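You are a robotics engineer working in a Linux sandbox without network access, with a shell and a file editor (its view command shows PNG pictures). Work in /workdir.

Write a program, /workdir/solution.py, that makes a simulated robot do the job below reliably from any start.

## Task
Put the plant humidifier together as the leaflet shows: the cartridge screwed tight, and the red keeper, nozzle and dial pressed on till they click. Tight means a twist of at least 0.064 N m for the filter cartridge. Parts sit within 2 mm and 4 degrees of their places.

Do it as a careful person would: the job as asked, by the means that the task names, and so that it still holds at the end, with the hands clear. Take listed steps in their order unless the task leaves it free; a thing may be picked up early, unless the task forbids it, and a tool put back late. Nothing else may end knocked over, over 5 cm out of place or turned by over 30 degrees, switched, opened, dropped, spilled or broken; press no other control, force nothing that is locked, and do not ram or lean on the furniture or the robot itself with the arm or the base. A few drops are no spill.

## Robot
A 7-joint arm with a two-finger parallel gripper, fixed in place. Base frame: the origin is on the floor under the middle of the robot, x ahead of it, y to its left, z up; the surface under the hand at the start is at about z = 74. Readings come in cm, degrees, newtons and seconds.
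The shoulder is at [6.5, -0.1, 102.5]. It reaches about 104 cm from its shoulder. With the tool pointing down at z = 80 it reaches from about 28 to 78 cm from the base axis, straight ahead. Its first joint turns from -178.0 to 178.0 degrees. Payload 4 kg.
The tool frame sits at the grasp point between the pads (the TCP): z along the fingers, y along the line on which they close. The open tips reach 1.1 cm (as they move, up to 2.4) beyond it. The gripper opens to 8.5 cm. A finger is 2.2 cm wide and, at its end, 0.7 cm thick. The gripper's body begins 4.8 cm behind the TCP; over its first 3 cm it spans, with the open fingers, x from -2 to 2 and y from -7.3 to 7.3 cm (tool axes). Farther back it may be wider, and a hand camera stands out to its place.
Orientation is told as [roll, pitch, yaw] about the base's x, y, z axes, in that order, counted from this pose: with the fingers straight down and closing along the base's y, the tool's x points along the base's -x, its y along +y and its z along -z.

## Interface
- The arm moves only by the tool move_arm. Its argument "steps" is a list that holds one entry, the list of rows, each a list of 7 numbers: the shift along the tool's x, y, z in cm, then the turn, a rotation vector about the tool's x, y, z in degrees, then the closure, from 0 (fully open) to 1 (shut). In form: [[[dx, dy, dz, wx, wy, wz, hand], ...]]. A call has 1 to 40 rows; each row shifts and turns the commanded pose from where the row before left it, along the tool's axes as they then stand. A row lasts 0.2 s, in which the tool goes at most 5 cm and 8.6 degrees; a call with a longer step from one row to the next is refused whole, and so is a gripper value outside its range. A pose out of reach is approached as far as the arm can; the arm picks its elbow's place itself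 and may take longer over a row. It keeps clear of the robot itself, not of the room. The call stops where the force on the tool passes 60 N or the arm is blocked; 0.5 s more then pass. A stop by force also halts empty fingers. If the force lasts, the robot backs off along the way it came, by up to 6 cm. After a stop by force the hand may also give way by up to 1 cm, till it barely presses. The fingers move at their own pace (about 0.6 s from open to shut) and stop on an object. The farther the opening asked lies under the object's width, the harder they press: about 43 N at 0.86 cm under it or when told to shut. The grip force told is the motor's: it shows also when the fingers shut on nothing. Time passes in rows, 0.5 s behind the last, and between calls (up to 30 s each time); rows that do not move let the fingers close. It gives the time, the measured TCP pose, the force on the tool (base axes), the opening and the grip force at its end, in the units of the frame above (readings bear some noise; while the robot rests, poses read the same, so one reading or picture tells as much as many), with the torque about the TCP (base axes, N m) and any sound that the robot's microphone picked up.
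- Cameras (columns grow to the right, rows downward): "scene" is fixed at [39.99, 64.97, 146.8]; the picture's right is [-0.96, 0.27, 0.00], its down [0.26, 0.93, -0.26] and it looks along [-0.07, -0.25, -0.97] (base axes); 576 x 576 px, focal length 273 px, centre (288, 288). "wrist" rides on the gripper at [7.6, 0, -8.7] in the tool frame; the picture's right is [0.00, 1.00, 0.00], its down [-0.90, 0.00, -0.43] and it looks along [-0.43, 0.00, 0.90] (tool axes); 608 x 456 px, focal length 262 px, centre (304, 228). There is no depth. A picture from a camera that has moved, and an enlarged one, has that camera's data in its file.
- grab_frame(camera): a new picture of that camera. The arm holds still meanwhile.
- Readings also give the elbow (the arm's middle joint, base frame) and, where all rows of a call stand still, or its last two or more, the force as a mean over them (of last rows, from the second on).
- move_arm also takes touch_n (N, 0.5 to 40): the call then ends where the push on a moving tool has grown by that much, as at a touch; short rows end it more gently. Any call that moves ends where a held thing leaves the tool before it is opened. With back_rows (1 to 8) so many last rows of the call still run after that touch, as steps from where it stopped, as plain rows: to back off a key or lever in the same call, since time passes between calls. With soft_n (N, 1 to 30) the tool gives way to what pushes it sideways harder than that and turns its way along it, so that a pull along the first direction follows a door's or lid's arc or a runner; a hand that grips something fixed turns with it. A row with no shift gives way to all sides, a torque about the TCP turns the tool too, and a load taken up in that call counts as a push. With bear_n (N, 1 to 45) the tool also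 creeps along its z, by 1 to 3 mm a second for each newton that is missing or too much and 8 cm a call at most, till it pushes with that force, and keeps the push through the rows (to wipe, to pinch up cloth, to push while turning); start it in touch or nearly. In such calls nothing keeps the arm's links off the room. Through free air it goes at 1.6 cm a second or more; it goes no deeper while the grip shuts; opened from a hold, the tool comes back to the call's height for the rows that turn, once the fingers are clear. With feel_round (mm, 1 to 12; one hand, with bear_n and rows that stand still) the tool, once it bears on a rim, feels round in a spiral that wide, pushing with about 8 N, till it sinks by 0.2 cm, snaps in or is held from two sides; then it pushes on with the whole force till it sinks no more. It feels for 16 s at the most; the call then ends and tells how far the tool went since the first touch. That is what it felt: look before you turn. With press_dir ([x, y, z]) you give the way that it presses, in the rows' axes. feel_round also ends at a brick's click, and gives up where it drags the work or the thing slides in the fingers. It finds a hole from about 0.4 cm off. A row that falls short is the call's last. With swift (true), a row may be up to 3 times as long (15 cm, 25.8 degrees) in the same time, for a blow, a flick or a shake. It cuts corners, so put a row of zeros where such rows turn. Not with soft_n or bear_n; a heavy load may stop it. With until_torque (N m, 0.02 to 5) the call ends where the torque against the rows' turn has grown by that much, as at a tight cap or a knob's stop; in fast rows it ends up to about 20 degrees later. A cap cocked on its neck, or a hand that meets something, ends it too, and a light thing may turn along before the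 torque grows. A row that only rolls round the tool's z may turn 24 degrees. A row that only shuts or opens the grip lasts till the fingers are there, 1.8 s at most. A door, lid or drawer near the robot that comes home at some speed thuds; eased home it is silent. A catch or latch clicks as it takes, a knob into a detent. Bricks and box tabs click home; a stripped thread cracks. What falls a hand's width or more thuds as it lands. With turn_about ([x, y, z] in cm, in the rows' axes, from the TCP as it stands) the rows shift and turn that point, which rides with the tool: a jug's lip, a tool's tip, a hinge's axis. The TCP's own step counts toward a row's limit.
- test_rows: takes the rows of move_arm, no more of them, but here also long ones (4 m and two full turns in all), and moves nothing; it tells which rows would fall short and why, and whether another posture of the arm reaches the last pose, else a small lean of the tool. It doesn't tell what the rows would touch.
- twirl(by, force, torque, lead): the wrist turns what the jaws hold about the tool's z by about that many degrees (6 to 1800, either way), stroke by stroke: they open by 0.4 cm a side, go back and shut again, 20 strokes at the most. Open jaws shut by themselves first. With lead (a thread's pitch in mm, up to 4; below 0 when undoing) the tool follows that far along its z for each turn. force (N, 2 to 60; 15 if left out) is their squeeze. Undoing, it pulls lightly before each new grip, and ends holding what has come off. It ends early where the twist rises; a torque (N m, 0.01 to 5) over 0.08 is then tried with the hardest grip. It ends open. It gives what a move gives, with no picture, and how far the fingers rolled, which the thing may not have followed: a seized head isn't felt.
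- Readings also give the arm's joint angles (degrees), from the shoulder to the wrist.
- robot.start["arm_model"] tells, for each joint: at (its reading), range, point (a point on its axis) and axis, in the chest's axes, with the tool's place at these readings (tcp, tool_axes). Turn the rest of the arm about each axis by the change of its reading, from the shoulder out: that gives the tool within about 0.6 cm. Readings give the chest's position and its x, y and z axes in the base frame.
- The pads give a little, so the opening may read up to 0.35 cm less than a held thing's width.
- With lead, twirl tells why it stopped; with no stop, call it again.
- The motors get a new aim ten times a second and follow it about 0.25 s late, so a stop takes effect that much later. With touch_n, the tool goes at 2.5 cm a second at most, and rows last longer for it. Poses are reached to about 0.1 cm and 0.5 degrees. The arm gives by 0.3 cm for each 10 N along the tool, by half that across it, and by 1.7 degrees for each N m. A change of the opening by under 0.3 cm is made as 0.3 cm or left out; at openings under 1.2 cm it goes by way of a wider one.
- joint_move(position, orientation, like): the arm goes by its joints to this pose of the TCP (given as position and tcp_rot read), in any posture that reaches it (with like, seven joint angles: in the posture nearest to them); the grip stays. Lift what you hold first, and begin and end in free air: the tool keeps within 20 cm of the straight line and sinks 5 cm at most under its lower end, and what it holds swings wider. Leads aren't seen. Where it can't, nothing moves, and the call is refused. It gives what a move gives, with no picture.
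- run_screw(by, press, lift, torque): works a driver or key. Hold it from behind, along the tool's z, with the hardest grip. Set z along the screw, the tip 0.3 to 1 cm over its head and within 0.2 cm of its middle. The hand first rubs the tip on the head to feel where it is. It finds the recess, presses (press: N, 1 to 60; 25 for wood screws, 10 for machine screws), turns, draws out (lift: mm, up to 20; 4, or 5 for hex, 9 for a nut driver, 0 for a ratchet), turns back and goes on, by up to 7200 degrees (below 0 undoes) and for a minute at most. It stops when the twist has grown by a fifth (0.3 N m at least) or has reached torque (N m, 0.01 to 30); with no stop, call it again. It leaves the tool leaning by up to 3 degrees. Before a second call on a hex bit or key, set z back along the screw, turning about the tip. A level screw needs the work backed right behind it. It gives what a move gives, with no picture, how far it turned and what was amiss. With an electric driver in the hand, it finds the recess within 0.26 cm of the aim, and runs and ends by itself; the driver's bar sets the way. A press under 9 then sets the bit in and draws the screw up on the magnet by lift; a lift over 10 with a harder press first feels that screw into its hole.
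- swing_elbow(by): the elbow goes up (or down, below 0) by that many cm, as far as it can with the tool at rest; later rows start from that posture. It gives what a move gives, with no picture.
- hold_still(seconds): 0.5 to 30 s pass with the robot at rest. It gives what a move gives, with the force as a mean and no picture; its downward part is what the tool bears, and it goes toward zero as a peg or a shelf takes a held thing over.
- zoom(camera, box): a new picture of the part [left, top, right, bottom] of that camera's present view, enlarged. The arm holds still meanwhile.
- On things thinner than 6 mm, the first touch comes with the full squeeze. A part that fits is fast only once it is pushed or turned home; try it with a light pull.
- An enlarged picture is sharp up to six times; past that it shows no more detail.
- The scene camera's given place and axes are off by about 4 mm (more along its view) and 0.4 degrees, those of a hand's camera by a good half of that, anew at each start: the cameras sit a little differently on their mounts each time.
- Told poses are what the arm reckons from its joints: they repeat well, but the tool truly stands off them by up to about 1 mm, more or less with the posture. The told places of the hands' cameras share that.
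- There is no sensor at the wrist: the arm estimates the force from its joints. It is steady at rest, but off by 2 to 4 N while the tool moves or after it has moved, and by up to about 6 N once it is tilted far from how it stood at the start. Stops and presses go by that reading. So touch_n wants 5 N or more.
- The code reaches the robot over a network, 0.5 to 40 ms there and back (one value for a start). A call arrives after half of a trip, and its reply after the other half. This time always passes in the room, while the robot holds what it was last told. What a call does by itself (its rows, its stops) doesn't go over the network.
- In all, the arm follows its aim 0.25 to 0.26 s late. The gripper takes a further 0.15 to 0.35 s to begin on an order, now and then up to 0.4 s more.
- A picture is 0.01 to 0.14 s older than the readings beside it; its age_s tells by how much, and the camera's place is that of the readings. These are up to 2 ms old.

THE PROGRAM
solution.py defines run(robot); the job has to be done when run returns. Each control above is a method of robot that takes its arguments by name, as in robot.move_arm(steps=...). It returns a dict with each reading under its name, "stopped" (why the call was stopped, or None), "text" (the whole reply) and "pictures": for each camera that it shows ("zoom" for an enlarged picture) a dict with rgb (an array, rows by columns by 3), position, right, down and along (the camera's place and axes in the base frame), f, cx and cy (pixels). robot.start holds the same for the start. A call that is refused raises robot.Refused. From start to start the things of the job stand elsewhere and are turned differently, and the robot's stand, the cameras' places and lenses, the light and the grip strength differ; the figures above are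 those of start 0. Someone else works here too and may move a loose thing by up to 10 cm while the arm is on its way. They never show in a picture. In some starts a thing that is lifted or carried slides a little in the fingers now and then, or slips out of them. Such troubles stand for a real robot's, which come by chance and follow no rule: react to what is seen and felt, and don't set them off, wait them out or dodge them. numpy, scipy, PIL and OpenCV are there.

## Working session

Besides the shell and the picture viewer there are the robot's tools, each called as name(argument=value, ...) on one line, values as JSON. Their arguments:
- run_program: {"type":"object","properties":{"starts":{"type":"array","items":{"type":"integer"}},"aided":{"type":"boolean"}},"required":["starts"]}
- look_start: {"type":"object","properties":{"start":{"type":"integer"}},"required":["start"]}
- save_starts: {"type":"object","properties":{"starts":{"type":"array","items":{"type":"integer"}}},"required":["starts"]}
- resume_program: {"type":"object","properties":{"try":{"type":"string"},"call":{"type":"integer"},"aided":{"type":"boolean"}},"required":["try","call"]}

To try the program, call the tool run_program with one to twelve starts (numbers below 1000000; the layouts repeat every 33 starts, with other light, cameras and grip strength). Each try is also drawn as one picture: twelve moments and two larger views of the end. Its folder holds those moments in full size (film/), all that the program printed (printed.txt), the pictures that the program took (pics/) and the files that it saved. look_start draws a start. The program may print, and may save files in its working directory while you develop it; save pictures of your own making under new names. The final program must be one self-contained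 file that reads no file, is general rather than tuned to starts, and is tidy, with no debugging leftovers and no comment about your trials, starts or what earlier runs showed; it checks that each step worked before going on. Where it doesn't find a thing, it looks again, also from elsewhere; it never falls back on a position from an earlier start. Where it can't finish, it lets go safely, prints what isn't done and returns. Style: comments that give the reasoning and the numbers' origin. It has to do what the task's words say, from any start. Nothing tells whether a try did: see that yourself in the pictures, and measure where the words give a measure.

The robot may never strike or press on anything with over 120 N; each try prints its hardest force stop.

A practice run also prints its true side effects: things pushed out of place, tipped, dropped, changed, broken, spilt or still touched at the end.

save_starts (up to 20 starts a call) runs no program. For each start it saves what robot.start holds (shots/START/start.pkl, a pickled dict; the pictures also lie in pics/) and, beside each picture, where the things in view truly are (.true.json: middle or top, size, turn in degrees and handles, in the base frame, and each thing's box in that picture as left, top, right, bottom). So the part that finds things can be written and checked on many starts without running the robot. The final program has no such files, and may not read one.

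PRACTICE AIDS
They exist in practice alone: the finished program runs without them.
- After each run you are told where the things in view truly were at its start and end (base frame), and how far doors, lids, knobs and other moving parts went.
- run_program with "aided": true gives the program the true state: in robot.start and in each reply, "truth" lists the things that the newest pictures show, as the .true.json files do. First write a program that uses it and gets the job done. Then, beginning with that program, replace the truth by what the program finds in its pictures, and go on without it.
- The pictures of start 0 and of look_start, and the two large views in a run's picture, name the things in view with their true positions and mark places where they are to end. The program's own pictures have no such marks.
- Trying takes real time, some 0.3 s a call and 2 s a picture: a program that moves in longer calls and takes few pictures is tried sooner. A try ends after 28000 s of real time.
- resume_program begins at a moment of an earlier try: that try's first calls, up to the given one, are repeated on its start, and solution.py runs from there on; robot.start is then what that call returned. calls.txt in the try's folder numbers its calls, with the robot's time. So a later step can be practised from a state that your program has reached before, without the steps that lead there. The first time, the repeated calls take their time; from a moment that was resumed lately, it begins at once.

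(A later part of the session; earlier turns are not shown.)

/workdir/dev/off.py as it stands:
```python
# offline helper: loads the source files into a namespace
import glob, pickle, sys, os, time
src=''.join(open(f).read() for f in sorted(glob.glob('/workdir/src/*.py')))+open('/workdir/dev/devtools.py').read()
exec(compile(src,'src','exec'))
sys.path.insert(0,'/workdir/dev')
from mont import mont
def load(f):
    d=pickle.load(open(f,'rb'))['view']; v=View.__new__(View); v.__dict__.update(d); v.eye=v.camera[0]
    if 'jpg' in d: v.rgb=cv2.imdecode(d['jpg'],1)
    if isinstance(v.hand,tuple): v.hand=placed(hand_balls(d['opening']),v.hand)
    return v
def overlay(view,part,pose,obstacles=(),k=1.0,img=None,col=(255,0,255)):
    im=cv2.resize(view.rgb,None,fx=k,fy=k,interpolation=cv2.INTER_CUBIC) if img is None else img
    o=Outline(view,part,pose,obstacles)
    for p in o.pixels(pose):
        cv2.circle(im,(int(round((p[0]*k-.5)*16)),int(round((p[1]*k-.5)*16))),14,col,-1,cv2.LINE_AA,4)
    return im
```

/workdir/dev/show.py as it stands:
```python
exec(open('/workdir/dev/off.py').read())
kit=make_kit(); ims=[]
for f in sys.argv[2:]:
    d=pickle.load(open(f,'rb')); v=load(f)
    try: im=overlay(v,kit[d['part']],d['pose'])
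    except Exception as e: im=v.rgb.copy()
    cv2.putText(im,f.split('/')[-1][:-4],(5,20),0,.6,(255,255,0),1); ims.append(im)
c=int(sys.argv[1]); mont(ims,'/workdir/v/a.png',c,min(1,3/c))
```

```bash
cd /workdir && cut -c1-190 runs/015_start0/log.txt | head -120
```

```text
   7   measure #2 base sup 0.71 fill 1.00 moved [0.25 0.12 0.  ] turn -0.1 ERR [-0.07  0.28  0.  ] ang -0 tilt 0
   8   measure #3 float ring sup 0.85 fill 1.00 moved [ 0.04 -0.01  0.  ] turn 0.0 ERR [-0.13  0.25  0.  ] ang 0 tilt 0
   9   measure #4 keeper sup 0.81 fill 1.00 moved [ 0.05 -0.1   0.  ] turn 0.0 ERR [-0.11  0.39  0.  ] ang 0 tilt 0
  10   measure #5 tank sup 0.68 fill 0.85 moved [ 0.18 -0.73  0.  ] turn 0.0 ERR [-0.1   0.41  0.  ] ang 0 tilt 0
  11   measure #6 pipe sup 0.57 fill 0.94 moved [-0.83  0.32  0.  ] turn 0.0 ERR [0.14 0.01 0.  ] ang 0 tilt 0
  12   measure #7 lid sup 0.29 fill 0.57 moved [ 0.72 -1.12  0.  ] turn 0.0 ERR [-38.68  43.35   0.  ] ang 0 tilt 0 REJECT
  13   measure #8 lid sup 0.14 fill 0.79 moved [ 0.71 -1.6   0.  ] turn 0.0 ERR [ 0.55 50.91  0.  ] ang 0 tilt 0 REJECT
  14   measure #9 lid sup 0.16 fill 0.58 moved [-1.04  1.48  0.  ] turn 0.0 ERR [-12.87  61.69   0.  ] ang 0 tilt 0 REJECT
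  15   measure #10 lid sup 0.15 fill 0.70 moved [-0.21  0.83  0.  ] turn 0.0 ERR [39.02 26.95  0.  ] ang 0 tilt 0 REJECT
  16   measure #11 nozzle sup 0.51 fill 1.00 moved [0.06 0.07 0.  ] turn 0.0 ERR [0.13 0.22 0.05] ang 0 tilt 0
  17   measure #12 dial sup 0.52 fill 0.99 moved [0.05 0.07 0.  ] turn 0.0 ERR [0.38 0.22 0.  ] ang 0 tilt 0
  21   measure #14 lid sup 0.18 fill 0.76 moved [1.36 0.08 0.  ] turn 0.0 ERR [ 5.61 51.98  0.  ] ang 0 tilt 0 REJECT
  22   measure #15 lid sup 0.23 fill 0.75 moved [-1.15  1.32  0.  ] turn 0.0 ERR [-53.78  59.33   0.  ] ang 0 tilt 0 REJECT
  23   measure #16 lid sup 0.21 fill 0.90 moved [ 0.38 -0.42  0.  ] turn 0.0 ERR [-40.05  45.18   0.  ] ang 0 tilt 0 REJECT
  24   measure #17 lid sup 0.15 fill 0.65 moved [0.87 1.23 0.  ] turn 0.0 ERR [-43.09  50.43   0.  ] ang 0 tilt 0 REJECT
  25   measure #18 lid sup 0.17 fill 0.96 moved [-0.97  1.2   0.  ] turn 0.0 ERR [-50.43  55.98   0.  ] ang 0 tilt 0 REJECT
  26   measure #19 lid sup 0.13 fill 0.99 moved [-0.45  0.28  0.  ] turn 0.0 ERR [15.38 29.81  0.  ] ang 0 tilt 0 REJECT
  27   measure #20 lid sup 0.15 fill 0.88 moved [ 0.62 -1.44  0.  ] turn 0.0 ERR [17.24 49.87  0.  ] ang 0 tilt 0 REJECT
  33   measure #22 cartridge sup 0.71 fill 1.00 moved [-0.13  0.04 -0.31] turn 90.0 ERR [-0.07  0.25 -0.01] ang 0 tilt 90
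  34   measure #23 lid sup 0.73 fill 1.00 moved [0.1  0.01 0.  ] turn 0.0 ERR [0.01 0.31 0.  ] ang 0 tilt 0
  37   cal #24 base sup 0.69 fill None moved [-0.05 -0.04  0.2 ] turn 0.1 ERR [-0.12  0.24  0.2 ] ang -0 tilt 0
  40   cal #25 base sup 0.78 fill None moved [-0.09 -0.11  0.29] turn 0.0 ERR [-0.16  0.18  0.29] ang -0 tilt 0
  43   cal #26 base sup 0.76 fill None moved [-0.13 -0.29  0.21] turn 0.4 ERR [-0.21 -0.01  0.21] ang 0 tilt 0
  48   cal #27 base sup 0.76 fill None moved [ 0.19 -0.12  0.23] turn -0.2 ERR [0.12 0.16 0.23] ang -0 tilt 0
  48 mount [ 0.03 -0.2   0.04  0.13 -0.02  0.2  -0.15  0.05 -0.  ] resid 0.05
  52   measure #29 base sup 0.72 fill 0.96 moved [ 0. -0.  0.] turn 0.1 ERR [-0.04  0.08  0.04] ang -0 tilt 0
  53   measure #30 float ring sup 0.82 fill 1.00 moved [ 0.13 -0.17  0.  ] turn 0.0 ERR [0.   0.08 0.04] ang 0 tilt 0
  54   measure #31 keeper sup 0.88 fill 1.00 moved [ 0.13 -0.26  0.  ] turn 0.0 ERR [0.01 0.14 0.04] ang 0 tilt 0
  55   measure #32 tank sup 0.74 fill 0.84 moved [ 0.1  -0.28  0.  ] turn 0.0 ERR [0.   0.13 0.04] ang 0 tilt 0
  56   measure #33 nozzle sup 0.50 fill 1.00 moved [-0.09 -0.16  0.  ] turn 0.0 ERR [0.04 0.06 0.09] ang 0 tilt 0
  57   measure #34 dial sup 0.60 fill 1.00 moved [-0.25 -0.18  0.  ] turn 0.0 ERR [0.13 0.04 0.04] ang 0 tilt 0
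  57 move float ring 0.43 tilt 0.00 None
  62   measure #35 float ring sup 0.72 fill 1.00 moved [-0.01 -0.06  0.  ] turn 0.0 ERR [-0.    0.02  0.04] ang 0 tilt 0
  70   took float ring 2.16 36.80 miss [-0.07  0.03 -0.02]
  70   peek 2 0 0
  73   grip #36 float ring sup 0.72 fill None moved [-0.03 -0.02  0.01] turn 0.0 ERR [-0.03 -0.03  0.1 ] ang 1 tilt 1
  74   measure #37 base sup 0.61 fill 0.88 moved [-0.01 -0.03  0.  ] turn 0.1 ERR [-0.05  0.04  0.04] ang -0 tilt 0
  77   grip #38 float ring sup 0.70 fill None moved [-0.  0.  0.] turn 0.0 ERR [0.   0.05 0.03] ang 0 tilt 0
  81   above [0.   0.   0.32]
  83   down 1.72 [0.1 0.  0.5] True
  85   down 1.72 [ 0.4 -0.2  0.4] True
  87   down 1.72 [ 0.4 -0.1  0.2] True
  89   down 1.72 [ 0.5 -0.3 -0.1] True
  91   down 1.72 [ 0.4 -0.5 -0.3] True
  91   caught 1.72
  95   peek 2 0 0
  98   grip #39 float ring sup 0.70 fill None moved [ 0.  0. -0.] turn 0.1 ERR [0.   0.04 0.08] ang 0 tilt 0
  99   measure #40 base sup 0.64 fill 0.89 moved [-0.01  0.02  0.  ] turn 0.4 ERR [-0.06  0.06  0.04] ang 0 tilt 0
 102   grip #41 float ring sup 0.70 fill None moved [ 0. -0. -0.] turn 0.0 ERR [-0.03  0.    0.1 ] ang 0 tilt 0
 114   above [-0.05  0.05  0.4 ]
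 116   down 1.72 [-0.5 -0.4  0.9] True
 118   down 1.72 [ 0.  -0.2  0.4] True
 120   down 1.71 [-0.1 -0.2  0.2] True
 122   down 1.70 [ 0.  -0.4  0.5] True
 124   down 1.70 [-0.1 -0.4  0.4] True
 124   caught 1.70
 128   peek 2 0 0
 131   grip #42 float ring sup 0.69 fill None moved [0. 0. 0.] turn 0.1 ERR [-0.02  0.05  0.06] ang 1 tilt 1
 132   measure #43 base sup 0.65 fill 0.94 moved [0.01 0.   0.  ] turn 0.1 ERR [-0.05  0.06  0.04] ang 0 tilt 0
 135   grip #44 float ring sup 0.70 fill None moved [-0.  0. -0.] turn 0.0 ERR [-0.01 -0.03  0.08] ang 0 tilt 0
 139   above [0.02 0.   0.42]
 141   down 0.79 [0.2 1.  1.1] False
 146   seat #45 float ring sup 0.92 fill 0.98 moved [-0.03  0.01 -0.02] turn 0.0 ERR [0.04 0.04 0.03] ang 0 tilt 0
 146 DONE float ring 175.50
 150   measure #47 base sup 0.73 fill 0.96 moved [0.03 0.08 0.  ] turn -0.3 ERR [-0.02  0.14  0.04] ang 0 tilt 0
 151   measure #48 keeper sup 0.91 fill 1.00 moved [0.01 0.07 0.  ] turn 0.0 ERR [0.02 0.2  0.04] ang 0 tilt 0
 152   measure #49 tank sup 0.72 fill 0.87 moved [0.02 0.06 0.  ] turn 0.0 ERR [0.02 0.19 0.04] ang 0 tilt 0
 153   measure #50 lid sup 0.80 fill 0.93 moved [-0.02 -0.17  0.  ] turn 0.0 ERR [-0.01  0.14  0.04] ang 0 tilt 0
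 154   measure #51 nozzle sup 0.50 fill 1.00 moved [0.03 0.07 0.  ] turn 0.0 ERR [0.08 0.12 0.09] ang 0 tilt 0
 155   measure #52 dial sup 0.59 fill 1.00 moved [0.06 0.07 0.  ] turn 0.0 ERR [0.18 0.11 0.04] ang 0 tilt 0
 155 move keeper 0.39 tilt 5.00 None
 160   measure #53 keeper sup 0.75 fill 0.96 moved [-0.02 -0.18  0.  ] turn 0.0 ERR [-0.    0.03  0.04] ang 0 tilt 0
 166   took keeper 1.36 39.50 miss [ 0.    0.02 -0.01]
 166   peek 2 0 0
 169   grip #54 keeper sup 0.79 fill None moved [-0.03  0.    0.03] turn 0.1 ERR [-0.06 -0.01  0.05] ang 0 tilt 0
 170   measure #55 base sup 0.70 fill 0.85 moved [-0.04 -0.09  0.  ] turn 0.2 ERR [-0.07  0.06  0.04] ang 0 tilt 0
 173   grip #56 keeper sup 0.80 fill None moved [0.   0.   0.01] turn 0.1 ERR [-0.05  0.01  0.06] ang 0 tilt 0
 185   above [-0.04  0.01  0.42]
 187   down 0.16 [-0.5 -0.2  1.6] True
 189   down 0.15 [-1.2 -1.4  6.9] False
 191   press 10.90 8.14 0.13 [-0.7 -1.7 11.8] False
 192    < 228.20 [35.04, 54.95, 82.07] [0.1, 5.7, -117.9] F [0.7, 1.0, 13.1] M [0.16, -0.05, -0.14] w 1.36 39.70 ['heard: snap']
 193   press 15.40 8.03 0.02 [ 0.5  1.3 13.7] True
 200   seat #57 keeper sup 0.81 fill 0.96 moved [-0.    0.    0.04] turn 0.0 ERR [-0.04  0.03  0.09] ang 0 tilt 0
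 200 DONE keeper 238.10
 204   measure #59 base sup 0.71 fill 0.98 moved [0.07 0.08 0.  ] turn -0.6 ERR [0.01 0.13 0.04] ang -0 tilt 0
 205   measure #60 tank sup 0.67 fill 0.82 moved [0.01 0.04 0.  ] turn 0.0 ERR [0.03 0.22 0.04] ang 0 tilt 0
 206   measure #61 pipe sup 0.84 fill 0.98 moved [-0.05 -0.04  0.  ] turn 0.0 ERR [ 0.09 -0.03  0.04] ang 0 tilt 0
 207   measure #62 lid sup 0.92 fill 0.99 moved [ 0.02 -0.01  0.  ] turn 0.0 ERR [0.01 0.13 0.04] ang 0 tilt 0
 208   measure #63 nozzle sup 0.48 fill 0.99 moved [ 0.01 -0.02  0.  ] turn 0.0 ERR [0.08 0.11 0.09] ang 0 tilt 0
 209   measure #64 dial sup 0.57 fill 1.00 moved [-0.03 -0.02  0.  ] turn 0.0 ERR [0.16 0.09 0.04] ang 0 tilt 0
 212   TRUTH: other thing moved white corm cup [79.1, 13.6, 77.6] [78.5, 1.4, 77.6]
 212   measure #65 cartridge sup 0.68 fill 1.00 moved [ 0.14 -0.15  0.  ] turn 0.0 ERR [0.07 0.1  0.03] ang 0 tilt 90
 212 move cartridge 0.55 tilt -25.00 Berth(spot=array([43.93, 21.3 , 74.04]), heading=np.float64(74.31938723636299), quarters=0)
 217   TRUTH: other thing moved white corm cup [78.5, 1.4, 77.6] [79.1, 13.6, 77.6]
 217   TRUTH: other thing moved white corm cup [79.1, 13.6, 77.6] [78.5, 1.4, 77.6]
 217   measure #66 cartridge sup 0.67 fill 1.00 moved [-0.   -0.01  0.  ] turn 0.1 ERR [0.07 0.1  0.03] ang 0 tilt 90
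 221   took cartridge 2.60 37.70 miss [-0.02 -0.02  0.08]
 221 TROUBLE no free way for the hand
 224   TRUTH: other thing moved white corm cup [78.5, 1.4, 77.6] [79.1, 13.6, 77.6]
 224   TRUTH: other thing moved white corm cup [79.1, 13.6, 77.6] [78.5, 1.4, 77.6]
 224   TRUTH: other thing moved purple corm cup [72.7, 7.2, 77.6] [85.4, 19.9, 77.6]
 224   grip #67 cartridge sup 0.59 fill None moved [ 0.03 -0.02  0.06] turn 0.1 ERR [0.03 0.03 0.11] ang 86 tilt 90
 228   set down cartridge [-0.   -0.    0.02] drop 0.00 load 0.30
 236   measure #69 base sup 0.73 fill 0.95 moved [-0.02  0.01  0.  ] turn -0.0 ERR [-0.01  0.15  0.04] ang -0 tilt 0
 237   measure #70 tank sup 0.67 fill 0.83 moved [-0.05 -0.01  0.  ] turn 0.0 ERR [-0.01  0.22  0.04] ang 0 tilt 0
 238   measure #71 pipe sup 0.84 fill 0.90 moved [0.   0.05 0.  ] turn 0.0 ERR [0.09 0.01 0.04] ang 0 tilt 0
 239   measure #72 lid sup 0.82 fill 0.97 moved [0.   0.01 0.  ] turn 0.0 ERR [0.02 0.14 0.04] ang 0 tilt 0
 240   measure #73 nozzle sup 0.48 fill 1.00 moved [-0.01  0.03  0.  ] turn 0.0 ERR [0.07 0.14 0.09] ang 0 tilt 0
 241   measure #74 dial sup 0.59 fill 1.00 moved [-0.01  0.06  0.  ] turn 0.0 ERR [0.15 0.16 0.04] ang 0 tilt 0
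 241 move cartridge 0.55 tilt -25.00 Berth(spot=array([43.92, 21.32, 74.04]), heading=np.float64(74.34128464506918), quarters=0)
 246   TRUTH: other thing moved purple corm cup [85.4, 19.9, 77.6] [72.7, 7.2, 77.6]
 246   TRUTH: other thing moved white corm cup [78.5, 1.4, 77.6] [79.1, 13.6, 77.6]
 246   TRUTH: other thing moved white corm cup [79.1, 13.6, 77.6] [78.5, 1.4, 77.6]
 246   measure #75 cartridge sup 0.67 fill 0.98 moved [-0.2  -0.08  0.  ] turn 0.1 ERR [0.08 0.12 0.03] ang 91 tilt 90
 252   took cartridge 2.55 41.90 miss [-0.02 -0.   -0.07]
 252 TROUBLE no free way for the hand
 255   TRUTH: other thing moved white corm cup [78.5, 1.4, 77.6] [79.1, 13.6, 77.6]
 255   TRUTH: other thing moved white corm cup [79.1, 13.6, 77.6] [78.5, 1.4, 77.6]
 255   grip #76 cartridge sup 0.64 fill None moved [0.04 0.   0.02] turn 0.1 ERR [0.07 0.08 0.04] ang 91 tilt 90
```

```bash
cd /workdir && grep -v "TRUTH\|lid sup 0.[012]" runs/015_start1/log.txt | cut -c1-230 | grep -v "measure.*\(tank\|pipe\|lid\|dial\) sup 0.[5-9]" | head -90
```

```text
   7   measure #2 base sup 0.46 fill 0.96 moved [-0.02  0.09  0.  ] turn 0.4 ERR [ 0.12 -0.23  0.  ] ang -2 tilt 0
   8   measure #3 cartridge sup 0.43 fill 0.90 moved [0.29 0.18 0.  ] turn 0.0 ERR [0.86 0.11 0.3 ] ang 90 tilt 90 REJECT
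   9   measure #4 tank sup 0.38 fill 0.77 moved [ 0.53 -0.27  0.  ] turn 0.0 ERR [ 0.31 -0.41  0.  ] ang 0 tilt 0 REJECT
  12   measure #7 nozzle sup 0.47 fill 1.00 moved [0.01 0.1  0.  ] turn 0.0 ERR [ 0.02 -0.17  0.05] ang 0 tilt 0
  17   measure #10 float ring sup 0.68 fill 1.00 moved [-0.01 -0.01  0.  ] turn 0.0 ERR [ 0.23 -0.02  0.  ] ang 0 tilt 0
  18   measure #11 keeper sup 0.78 fill 1.00 moved [ 0.02 -0.1   0.  ] turn 0.0 ERR [ 0.17 -0.35  0.  ] ang 0 tilt 0
  19   measure #12 cartridge sup 0.47 fill 0.76 moved [0.14 0.53 0.  ] turn 180.0 ERR [0.38 0.79 0.3 ] ang 90 tilt 90
  28   cal #15 base sup 0.69 fill None moved [-0.09  0.11 -0.76] turn 1.6 ERR [ 0.03 -0.12 -0.76] ang 0 tilt 0
  31   cal #16 base sup 0.75 fill None moved [-0.21  0.09 -0.71] turn 1.4 ERR [-0.09 -0.14 -0.71] ang -0 tilt 0
  34   cal #17 base sup 0.75 fill None moved [-0.07  0.04 -0.68] turn 1.3 ERR [ 0.05 -0.19 -0.68] ang -0 tilt 0
  39   cal #18 base sup 0.67 fill None moved [-0.28  0.23 -0.68] turn 1.2 ERR [-0.16 -0.   -0.68] ang -0 tilt 0
  39 mount [-0.18  0.13 -0.1   0.    0.06 -0.61 -0.01 -0.09  0.01] resid 0.05
  43   measure #20 base sup 0.74 fill 0.98 moved [ 0.05 -0.04  0.  ] turn 0.2 ERR [-0.   -0.14 -0.1 ] ang -0 tilt 0
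  44   measure #21 float ring sup 0.82 fill 1.00 moved [-0.22 -0.06  0.  ] turn 0.0 ERR [ 0.01 -0.08 -0.1 ] ang 0 tilt 0
  45   measure #22 keeper sup 0.85 fill 1.00 moved [-0.14  0.31  0.  ] turn 0.0 ERR [ 0.03 -0.04 -0.1 ] ang 0 tilt 0
  46   measure #23 cartridge sup 0.46 fill 0.95 moved [-0.47 -0.84 -0.31] turn 90.0 ERR [-0.09 -0.05 -0.11] ang 6 tilt 90
  50   measure #27 nozzle sup 0.55 fill 1.00 moved [0.07 0.07 0.  ] turn 0.0 ERR [ 0.09 -0.11 -0.05] ang 0 tilt 0
  50 move base 0.17 tilt 0.00 Berth(spot=array([51.78, 33.96, 73.9 ]), heading=np.float64(96.5634892263878), quarters=0)
  55   measure #28 base sup 0.74 fill 0.84 moved [-0.    0.09  0.  ] turn 0.6 ERR [-0.01 -0.05 -0.1 ] ang 0 tilt 0
  61   took base 2.16 41.00 miss [0.   0.02 0.02]
  64   grip #29 base sup 0.73 fill None moved [-0.05  0.    0.07] turn 0.0 ERR [-0.09 -0.05 -0.04] ang 0 tilt 0
  68   set down base [-0.04 -0.01  0.1 ] drop 0.00 load 0.40
  76   measure #31 base sup 0.69 fill 0.96 moved [ 0.09 -0.03  0.  ] turn -0.2 ERR [-0.02 -0.02 -0.1 ] ang 0 tilt 0
  77   measure #32 keeper sup 0.81 fill 1.00 moved [-0. -0.  0.] turn 0.0 ERR [ 0.02 -0.04 -0.1 ] ang 0 tilt 0
  78   measure #33 cartridge sup 0.44 fill 0.96 moved [ 0.   -0.07  0.  ] turn 179.2 ERR [-0.09 -0.12 -0.11] ang 175 tilt 90 REJECT
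  82   measure #37 nozzle sup 0.60 fill 1.00 moved [0.   0.02 0.  ] turn 0.0 ERR [ 0.09 -0.08 -0.05] ang 0 tilt 0
  84   measure #39 cartridge sup 0.48 fill 0.95 moved [-0.13 -0.02 -0.31] turn 90.0 ERR [-0.07 -0.04 -0.11] ang 5 tilt 90
  84 move float ring 0.62 tilt 5.00 None
  89   measure #40 float ring sup 0.71 fill 1.00 moved [-0.07  0.01  0.  ] turn 0.0 ERR [-0.06 -0.07 -0.1 ] ang 0 tilt 0
  92    < 129.90 [37.15, 37.87, 81.92] [-3.4, 6.3, -159.8] F [-0.2, -2.7, 0.3] M [0.25, 0.15, -0.04] w 3.81 0.10 ['stops so far: 1, the hardest at 67 N', 'stopped in row 2: the force on the tool passed its limit at 67 N (the readi
  93    < 131.10 [37.33, 37.77, 81.88] [-1.7, 6.1, -159.8] F [0.25, -1.81, 0.98] M [0.1, 0.15, -0.08] w 3.81 0.00 ['stops so far: 1, the hardest at 67 N']
  94    < 132.10 [37.33, 37.75, 81.86] [-1.9, 6.1, -159.8] F [0.9, -2.9, 15.1] M [0.79, 0.35, -0.07] w 3.81 1.60 ['stops so far: 1, the hardest at 67 N']
  95    < 133.30 [37.33, 37.75, 81.85] [-2.0, 6.1, -159.9] F [0.89, -2.67, 14.89] M [0.77, 0.35, -0.06] w 3.81 1.70 ['stops so far: 1, the hardest at 67 N']
  96    < 134.20 [37.33, 37.72, 81.85] [-2.0, 6.0, -159.9] F [2.9, -2.0, 29.0] M [1.22, 0.63, 0.01] w 3.85 3.20 ['stops so far: 1, the hardest at 67 N']
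  97    < 135.40 [37.33, 37.73, 81.84] [-2.1, 6.0, -160.0] F [2.96, -1.72, 28.4] M [1.2, 0.62, -0.02] w 3.85 3.30 ['stops so far: 1, the hardest at 67 N']
  98    < 136.10 [37.3, 37.72, 81.84] [-1.9, 6.0, -160.0] F [2.3, -3.1, 40.3] M [1.62, 0.75, 0.01] w 3.87 4.50 ['stops so far: 1, the hardest at 67 N']
  99    < 137.30 [37.3, 37.72, 81.83] [-2.0, 6.0, -160.0] F [2.26, -2.67, 39.81] M [1.6, 0.75, 0.02] w 3.87 4.30 ['stops so far: 1, the hardest at 67 N']
 100    < 138.50 [37.33, 37.83, 81.75] [-3.4, 6.5, -160.1] F [0.5, -2.2, 1.6] M [0.35, 0.18, 0.02] w 3.81 0.80 ['stops so far: 1, the hardest at 67 N']
 101    < 139.80 [37.38, 37.79, 81.75] [-3.0, 6.6, -160.1] F [0.16, -1.93, 0.97] M [0.27, 0.11, 0.01] w 3.81 0.10 ['stops so far: 1, the hardest at 67 N']
 102    < 141.10 [37.39, 37.83, 85.75] [-3.0, 6.6, -160.1] F [-0.7, -0.9, -2.6] M [0.19, -0.12, -0.1] w 3.81 0.10 ['stops so far: 1, the hardest at 67 N']
 103    < 142.30 [37.38, 37.81, 85.7] [-2.9, 6.6, -160.1] F [-0.74, -0.9, -2.6] M [0.18, -0.09, -0.09] w 3.81 0.10 ['stops so far: 1, the hardest at 67 N']
 103 TROUBLE the fingers met something on the way to the float ring
 104    < 145.70 [43.03, 34.92, 102.35] [-0.2, 35.0, -136.7] F [-1.14, -1.24, -0.02] M [0.03, -0.13, -0.07] w 3.81 0.10 ['stops so far: 1, the hardest at 67 N']
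 105    < 146.90 [43.03, 34.93, 102.33] [-0.2, 34.9, -136.7] F [-1.38, -1.68, -0.4] M [0.04, -0.13, -0.06] w 3.81 0.00 ['stops so far: 1, the hardest at 67 N']
 107   measure #42 base sup 0.71 fill 0.95 moved [-0.05 -0.01  0.  ] turn 0.0 ERR [-0.06 -0.03 -0.1 ] ang 0 tilt 0
 108   measure #43 keeper sup 0.79 fill 1.00 moved [-0.03 -0.    0.  ] turn 0.0 ERR [-0.01 -0.05 -0.1 ] ang 0 tilt 0
 109   measure #44 cartridge sup 0.42 fill 0.74 moved [0.02 0.61 0.  ] turn 95.0 ERR [-0.06  0.57 -0.11] ang 100 tilt 90 REJECT
 110   measure #45 tank sup 0.27 fill 0.31 moved [-1.01 -0.15  0.  ] turn 0.0 ERR [ 4.37 -1.56 -0.1 ] ang 0 tilt 0 REJECT
 113   measure #48 nozzle sup 0.56 fill 1.00 moved [-0.06 -0.01  0.  ] turn 0.0 ERR [ 0.03 -0.1  -0.05] ang 0 tilt 0
 115   measure #50 cartridge sup 0.42 fill 0.94 moved [-0.19 -0.16 -0.31] turn 90.0 ERR [-0.16 -0.11 -0.11] ang 171 tilt 90 REJECT
 116   measure #51 cartridge sup 0.43 fill 0.95 moved [0.04 0.3  0.  ] turn 160.6 ERR [-0.13 -0.05 -0.11] ang 7 tilt 90 REJECT
 118    < 157.40 [27.13, 46.29, 102.4] [0.3, 34.8, -114.7] F [2.18, -1.39, -0.23] M [0.03, 0.35, 0.33] w 3.81 0.20 ['stops so far: 1, the hardest at 67 N']
 119    < 158.70 [27.15, 46.28, 102.39] [0.3, 34.8, -114.7] F [2.61, -1.67, -0.24] M [0.05, 0.35, 0.33] w 3.81 0.10 ['stops so far: 1, the hardest at 67 N']
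 121    < 162.50 [53.5, 18.62, 102.32] [-0.2, 35.0, -158.7] F [-0.25, -1.48, 0.57] M [-0.01, 0.18, 0.08] w 3.81 0.10 ['stops so far: 1, the hardest at 67 N']
 122    < 163.80 [53.49, 18.65, 102.34] [-0.2, 35.1, -158.7] F [-0.44, -1.26, 0.39] M [-0.01, 0.18, 0.07] w 3.81 0.00 ['stops so far: 1, the hardest at 67 N']
 124    < 168.70 [8.23, 50.67, 102.47] [0.0, 34.9, -92.7] F [2.41, -0.51, -0.13] M [0.13, 0.35, 0.16] w 3.81 0.00 ['stops so far: 1, the hardest at 67 N']
 125    < 169.90 [8.25, 50.66, 102.46] [0.0, 34.9, -92.7] F [2.92, -0.44, -0.14] M [0.13, 0.33, 0.15] w 3.81 0.00 ['stops so far: 1, the hardest at 67 N']
 127   measure #56 float ring sup 0.67 fill 0.80 moved [ 0.26 -0.06  0.  ] turn 0.0 ERR [ 0.2  -0.13 -0.1 ] ang 0 tilt 0
 128    < 176.10 [57.04, -0.41, 102.39] [0.2, 34.8, 179.8] F [1.2, 0.4, 0.0] M [-0.22, 0.37, 0.08] w 3.81 0.10 ['stops so far: 1, the hardest at 67 N']
 129    < 177.30 [57.05, -0.39, 102.38] [0.3, 34.8, 179.8] F [1.17, 0.32, 0.01] M [-0.23, 0.37, 0.07] w 3.81 0.00 ['stops so far: 1, the hardest at 67 N']
 131    < 181.20 [34.26, 26.7, 102.44] [0.0, 35.0, -136.5] F [0.28, -1.51, -0.2] M [0.11, 0.04, 0.1] w 3.81 0.00 ['stops so far: 1, the hardest at 67 N']
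 132    < 182.40 [34.28, 26.7, 102.43] [-0.1, 35.0, -136.6] F [0.64, -1.71, -0.21] M [0.07, 0.04, 0.09] w 3.81 0.20 ['stops so far: 1, the hardest at 67 N']
 134   measure #59 cartridge sup 0.39 fill 0.84 moved [-0.05  0.37 -0.31] turn 90.0 ERR [-0.05  0.32 -0.11] ang 72 tilt 90 REJECT
 135    < 187.10 [22.12, 35.28, 102.4] [0.0, 35.1, -114.6] F [0.9, -0.2, -1.2] M [-0.06, 0.04, 0.12] w 3.81 0.10 ['stops so far: 1, the hardest at 67 N']
 136    < 188.30 [22.16, 35.28, 102.4] [0.0, 35.1, -114.7] F [0.93, -0.27, -1.08] M [-0.07, 0.05, 0.1] w 3.81 0.10 ['stops so far: 1, the hardest at 67 N']
 138   measure #61 cartridge sup 0.48 fill 0.93 moved [-0.2   0.16 -0.31] turn 90.0 ERR [-0.14 -0.06 -0.11] ang 8 tilt 90
 138 move float ring 0.57 tilt -15.00 None
 139    < 198.10 [37.57, 37.1, 80.83] [0.0, -14.9, 125.2] F [-0.1, 0.1, 0.4] M [-0.1, -0.02, -0.13] w 3.81 0.00 ['stops so far: 1, the hardest at 67 N']
 140    < 199.30 [37.58, 37.12, 80.92] [-0.1, -14.9, 125.2] F [-0.08, -0.1, 0.2] M [-0.08, -0.04, -0.16] w 3.81 0.10 ['stops so far: 1, the hardest at 67 N']
 141   measure #62 float ring sup 0.73 fill 0.98 moved [-0.24  0.16  0.  ] turn 0.0 ERR [-0.03  0.03 -0.1 ] ang 0 tilt 0
 142    < 200.20 [37.21, 37.26, 80.56] [-0.1, -14.9, 125.2] F [0.4, -0.3, 0.3] M [0.1, -0.04, -0.14] w 3.81 0.00 ['stops so far: 1, the hardest at 67 N']
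 143    < 201.50 [37.23, 37.26, 80.59] [-0.1, -14.9, 125.2] F [0.46, -0.24, 0.34] M [0.1, -0.03, -0.15] w 3.81 0.00 ['stops so far: 1, the hardest at 67 N']
 144    < 204.00 [37.2, 37.23, 76.81] [-0.1, -14.9, 125.2] F [0.8, 0.7, 0.0] M [-0.23, 0.2, 0.08] w 3.81 0.00 ['stops so far: 1, the hardest at 67 N']
 145    < 205.20 [37.2, 37.23, 76.85] [-0.1, -14.9, 125.2] F [0.83, 0.71, 0.05] M [-0.23, 0.2, 0.08] w 3.81 0.00 ['stops so far: 1, the hardest at 67 N']
 146    < 206.50 [37.2, 37.23, 76.85] [-0.1, -14.9, 125.2] F [0.83, 0.71, 0.08] M [-0.23, 0.18, 0.08] w 2.16 38.30 ['stops so far: 1, the hardest at 67 N']
 147    < 207.70 [37.2, 37.23, 76.85] [-0.1, -14.9, 125.2] F [0.8, 0.73, 0.1] M [-0.23, 0.18, 0.07] w 2.16 37.50 ['stops so far: 1, the hardest at 67 N']
 147   took float ring 2.16 37.50 miss [-0.   -0.   -0.03]
 147   peek 2 0 0
 148    < 214.30 [51.72, 35.28, 84.08] [0.0, -14.8, -81.0] F [-0.38, 0.73, -2.03] M [-0.13, -0.01, -0.12] w 2.16 37.90 ['stops so far: 1, the hardest at 67 N']
 149    < 215.60 [51.71, 35.28, 84.05] [0.0, -14.8, -81.0] F [-0.38, 0.85, -2.13] M [-0.12, 0.0, -0.15] w 2.16 37.50 ['stops so far: 1, the hardest at 67 N']
 150    < 217.30 [51.71, 35.28, 84.05] [0.0, -14.8, -81.0] F [-0.6, 1.3, -2.3] M [-0.2, 0.06, -0.2] w 2.16 37.70 ['stops so far: 1, the hardest at 67 N']
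 151    < 218.50 [51.71, 35.28, 84.04] [0.0, -14.8, -81.0] F [-0.57, 1.21, -2.33] M [-0.19, 0.06, -0.17] w 2.16 38.00 ['stops so far: 1, the hardest at 67 N']
 152   grip #63 float ring sup 0.77 fill None moved [-0.05  0.02  0.06] turn 0.0 ERR [-0.11 -0.13 -0.06] ang 0 tilt 0
 153   measure #64 base sup 0.62 fill 0.81 moved [-0.03  0.02  0.  ] turn -0.1 ERR [-0.09 -0.01 -0.1 ] ang 0 tilt 0
 154    < 220.50 [51.52, 37.35, 83.99] [0.0, -14.8, -81.0] F [-0.5, 0.0, -0.4] M [0.11, 0.03, 0.03] w 2.11 37.70 ['stops so far: 1, the hardest at 67 N']
 155    < 221.70 [51.52, 37.35, 84.02] [0.0, -14.8, -81.0] F [-0.59, -0.05, -0.57] M [0.11, 0.04, 0.04] w 2.11 37.20 ['stops so far: 1, the hardest at 67 N']
 156   grip #65 float ring sup 0.81 fill None moved [0.   0.03 0.02] turn 0.2 ERR [-0.09 -0.13 -0.06] ang 0 tilt 0
 157    < 222.50 [51.43, 37.34, 83.56] [0.0, -14.8, -81.0] F [-0.9, 0.6, -0.6] M [-0.01, -0.03, 0.15] w 2.11 37.50 ['stops so far: 1, the hardest at 67 N']
 158    < 223.80 [51.43, 37.33, 83.55] [0.0, -14.8, -81.0] F [-0.96, 0.57, -0.56] M [-0.03, -0.02, 0.14] w 2.11 37.50 ['stops so far: 1, the hardest at 67 N']
 159    < 224.50 [51.47, 37.25, 83.19] [0.0, -14.8, -81.0] F [-0.4, 1.3, -0.3] M [-0.02, 0.1, 0.06] w 2.11 37.60 ['stops so far: 1, the hardest at 67 N']
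```

View /workdir/runs/015_start1/film.png

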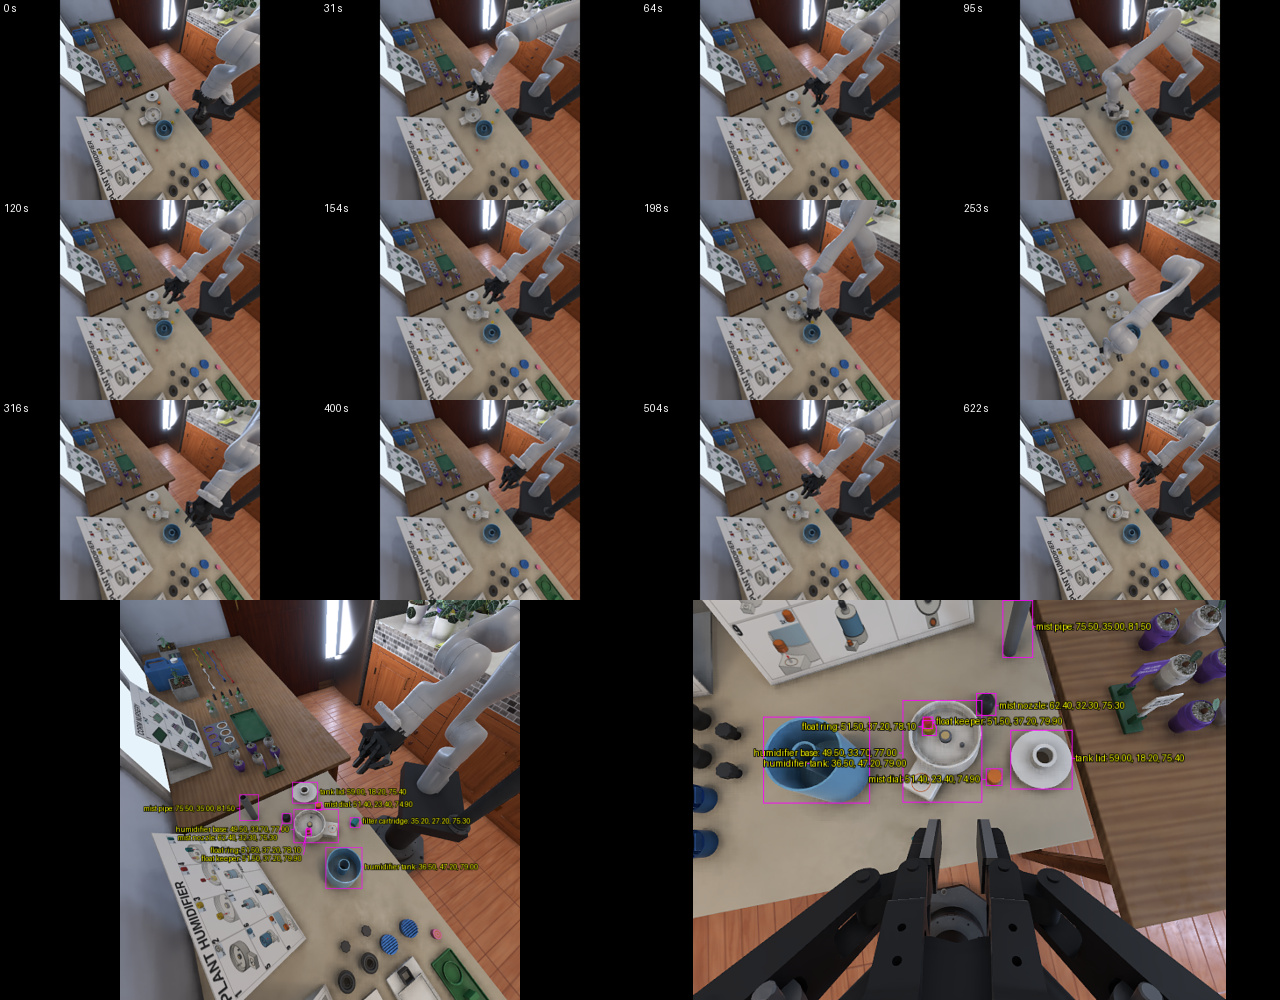

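```bash
cd /workdir && cat > dev/tr.py <<'EOF'
import pickle,glob,sys
last=None
for f in sorted(glob.glob(sys.argv[1]+'/k*.pkl')):
    t=pickle.load(open(f,'rb'))['truth'].get(sys.argv[2])
    if t and (t['centre'],t['yaw'])!=last: last=(t['centre'],t['yaw']); print(f.split('/')[-1],last,t['tilt'])
EOF
python3 dev/tr.py runs/015_start1 'humidifier tank'; sed -n 84,96p runs/015_start1/calls.txt | cut -c1-250; ls runs/015_start1/ | sed -n 30,48p | tr '\n' ' '; python3 dev/show.py 3 runs/015_start1/k038*.pkl runs/015_start1/k040*.pkl runs/015_start1/k041*.pkl runs/015_start1/k039*.pkl runs/015_start1/k037*.pkl runs/015_start0/k033*.pkl
```

```text
k001_survey.pkl ([41.9, 45.9, 79.0], 146.0) 0
k040_measure_float_ring.pkl ([36.5, 47.0, 79.0], 151.0) 0
k041_survey.pkl ([36.5, 47.2, 79.0], 151.0) 0
84 120.1 s move_arm
85 121.3 s hold_still
86 125.1 s move_arm
87 126.3 s hold_still
88 126.3 s zoom
89 127.6 s move_arm
90 128.8 s hold_still
91 129.9 s move_arm
92 131.1 s hold_still
93 132.1 s move_arm
94 133.3 s hold_still
95 134.2 s move_arm
96 135.4 s hold_still
k027_measure_nozzle.pkl k028_measure_base.pkl k029_grip_base.pkl k030_survey.pkl k031_measure_base.pkl k032_measure_keeper.pkl k033_measure_cartridge.pkl k034_measure_tank.pkl k035_measure_pipe.pkl k036_measure_lid.pkl k037_measure_nozzle.pkl k038_measure_dial.pkl k039_measure_cartridge.pkl k040_measure_float_ring.pkl k041_survey.pkl k042_measure_base.pkl k043_measure_keeper.pkl k044_measure_cartridge.pkl k045_measure_tank.pkl 
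```

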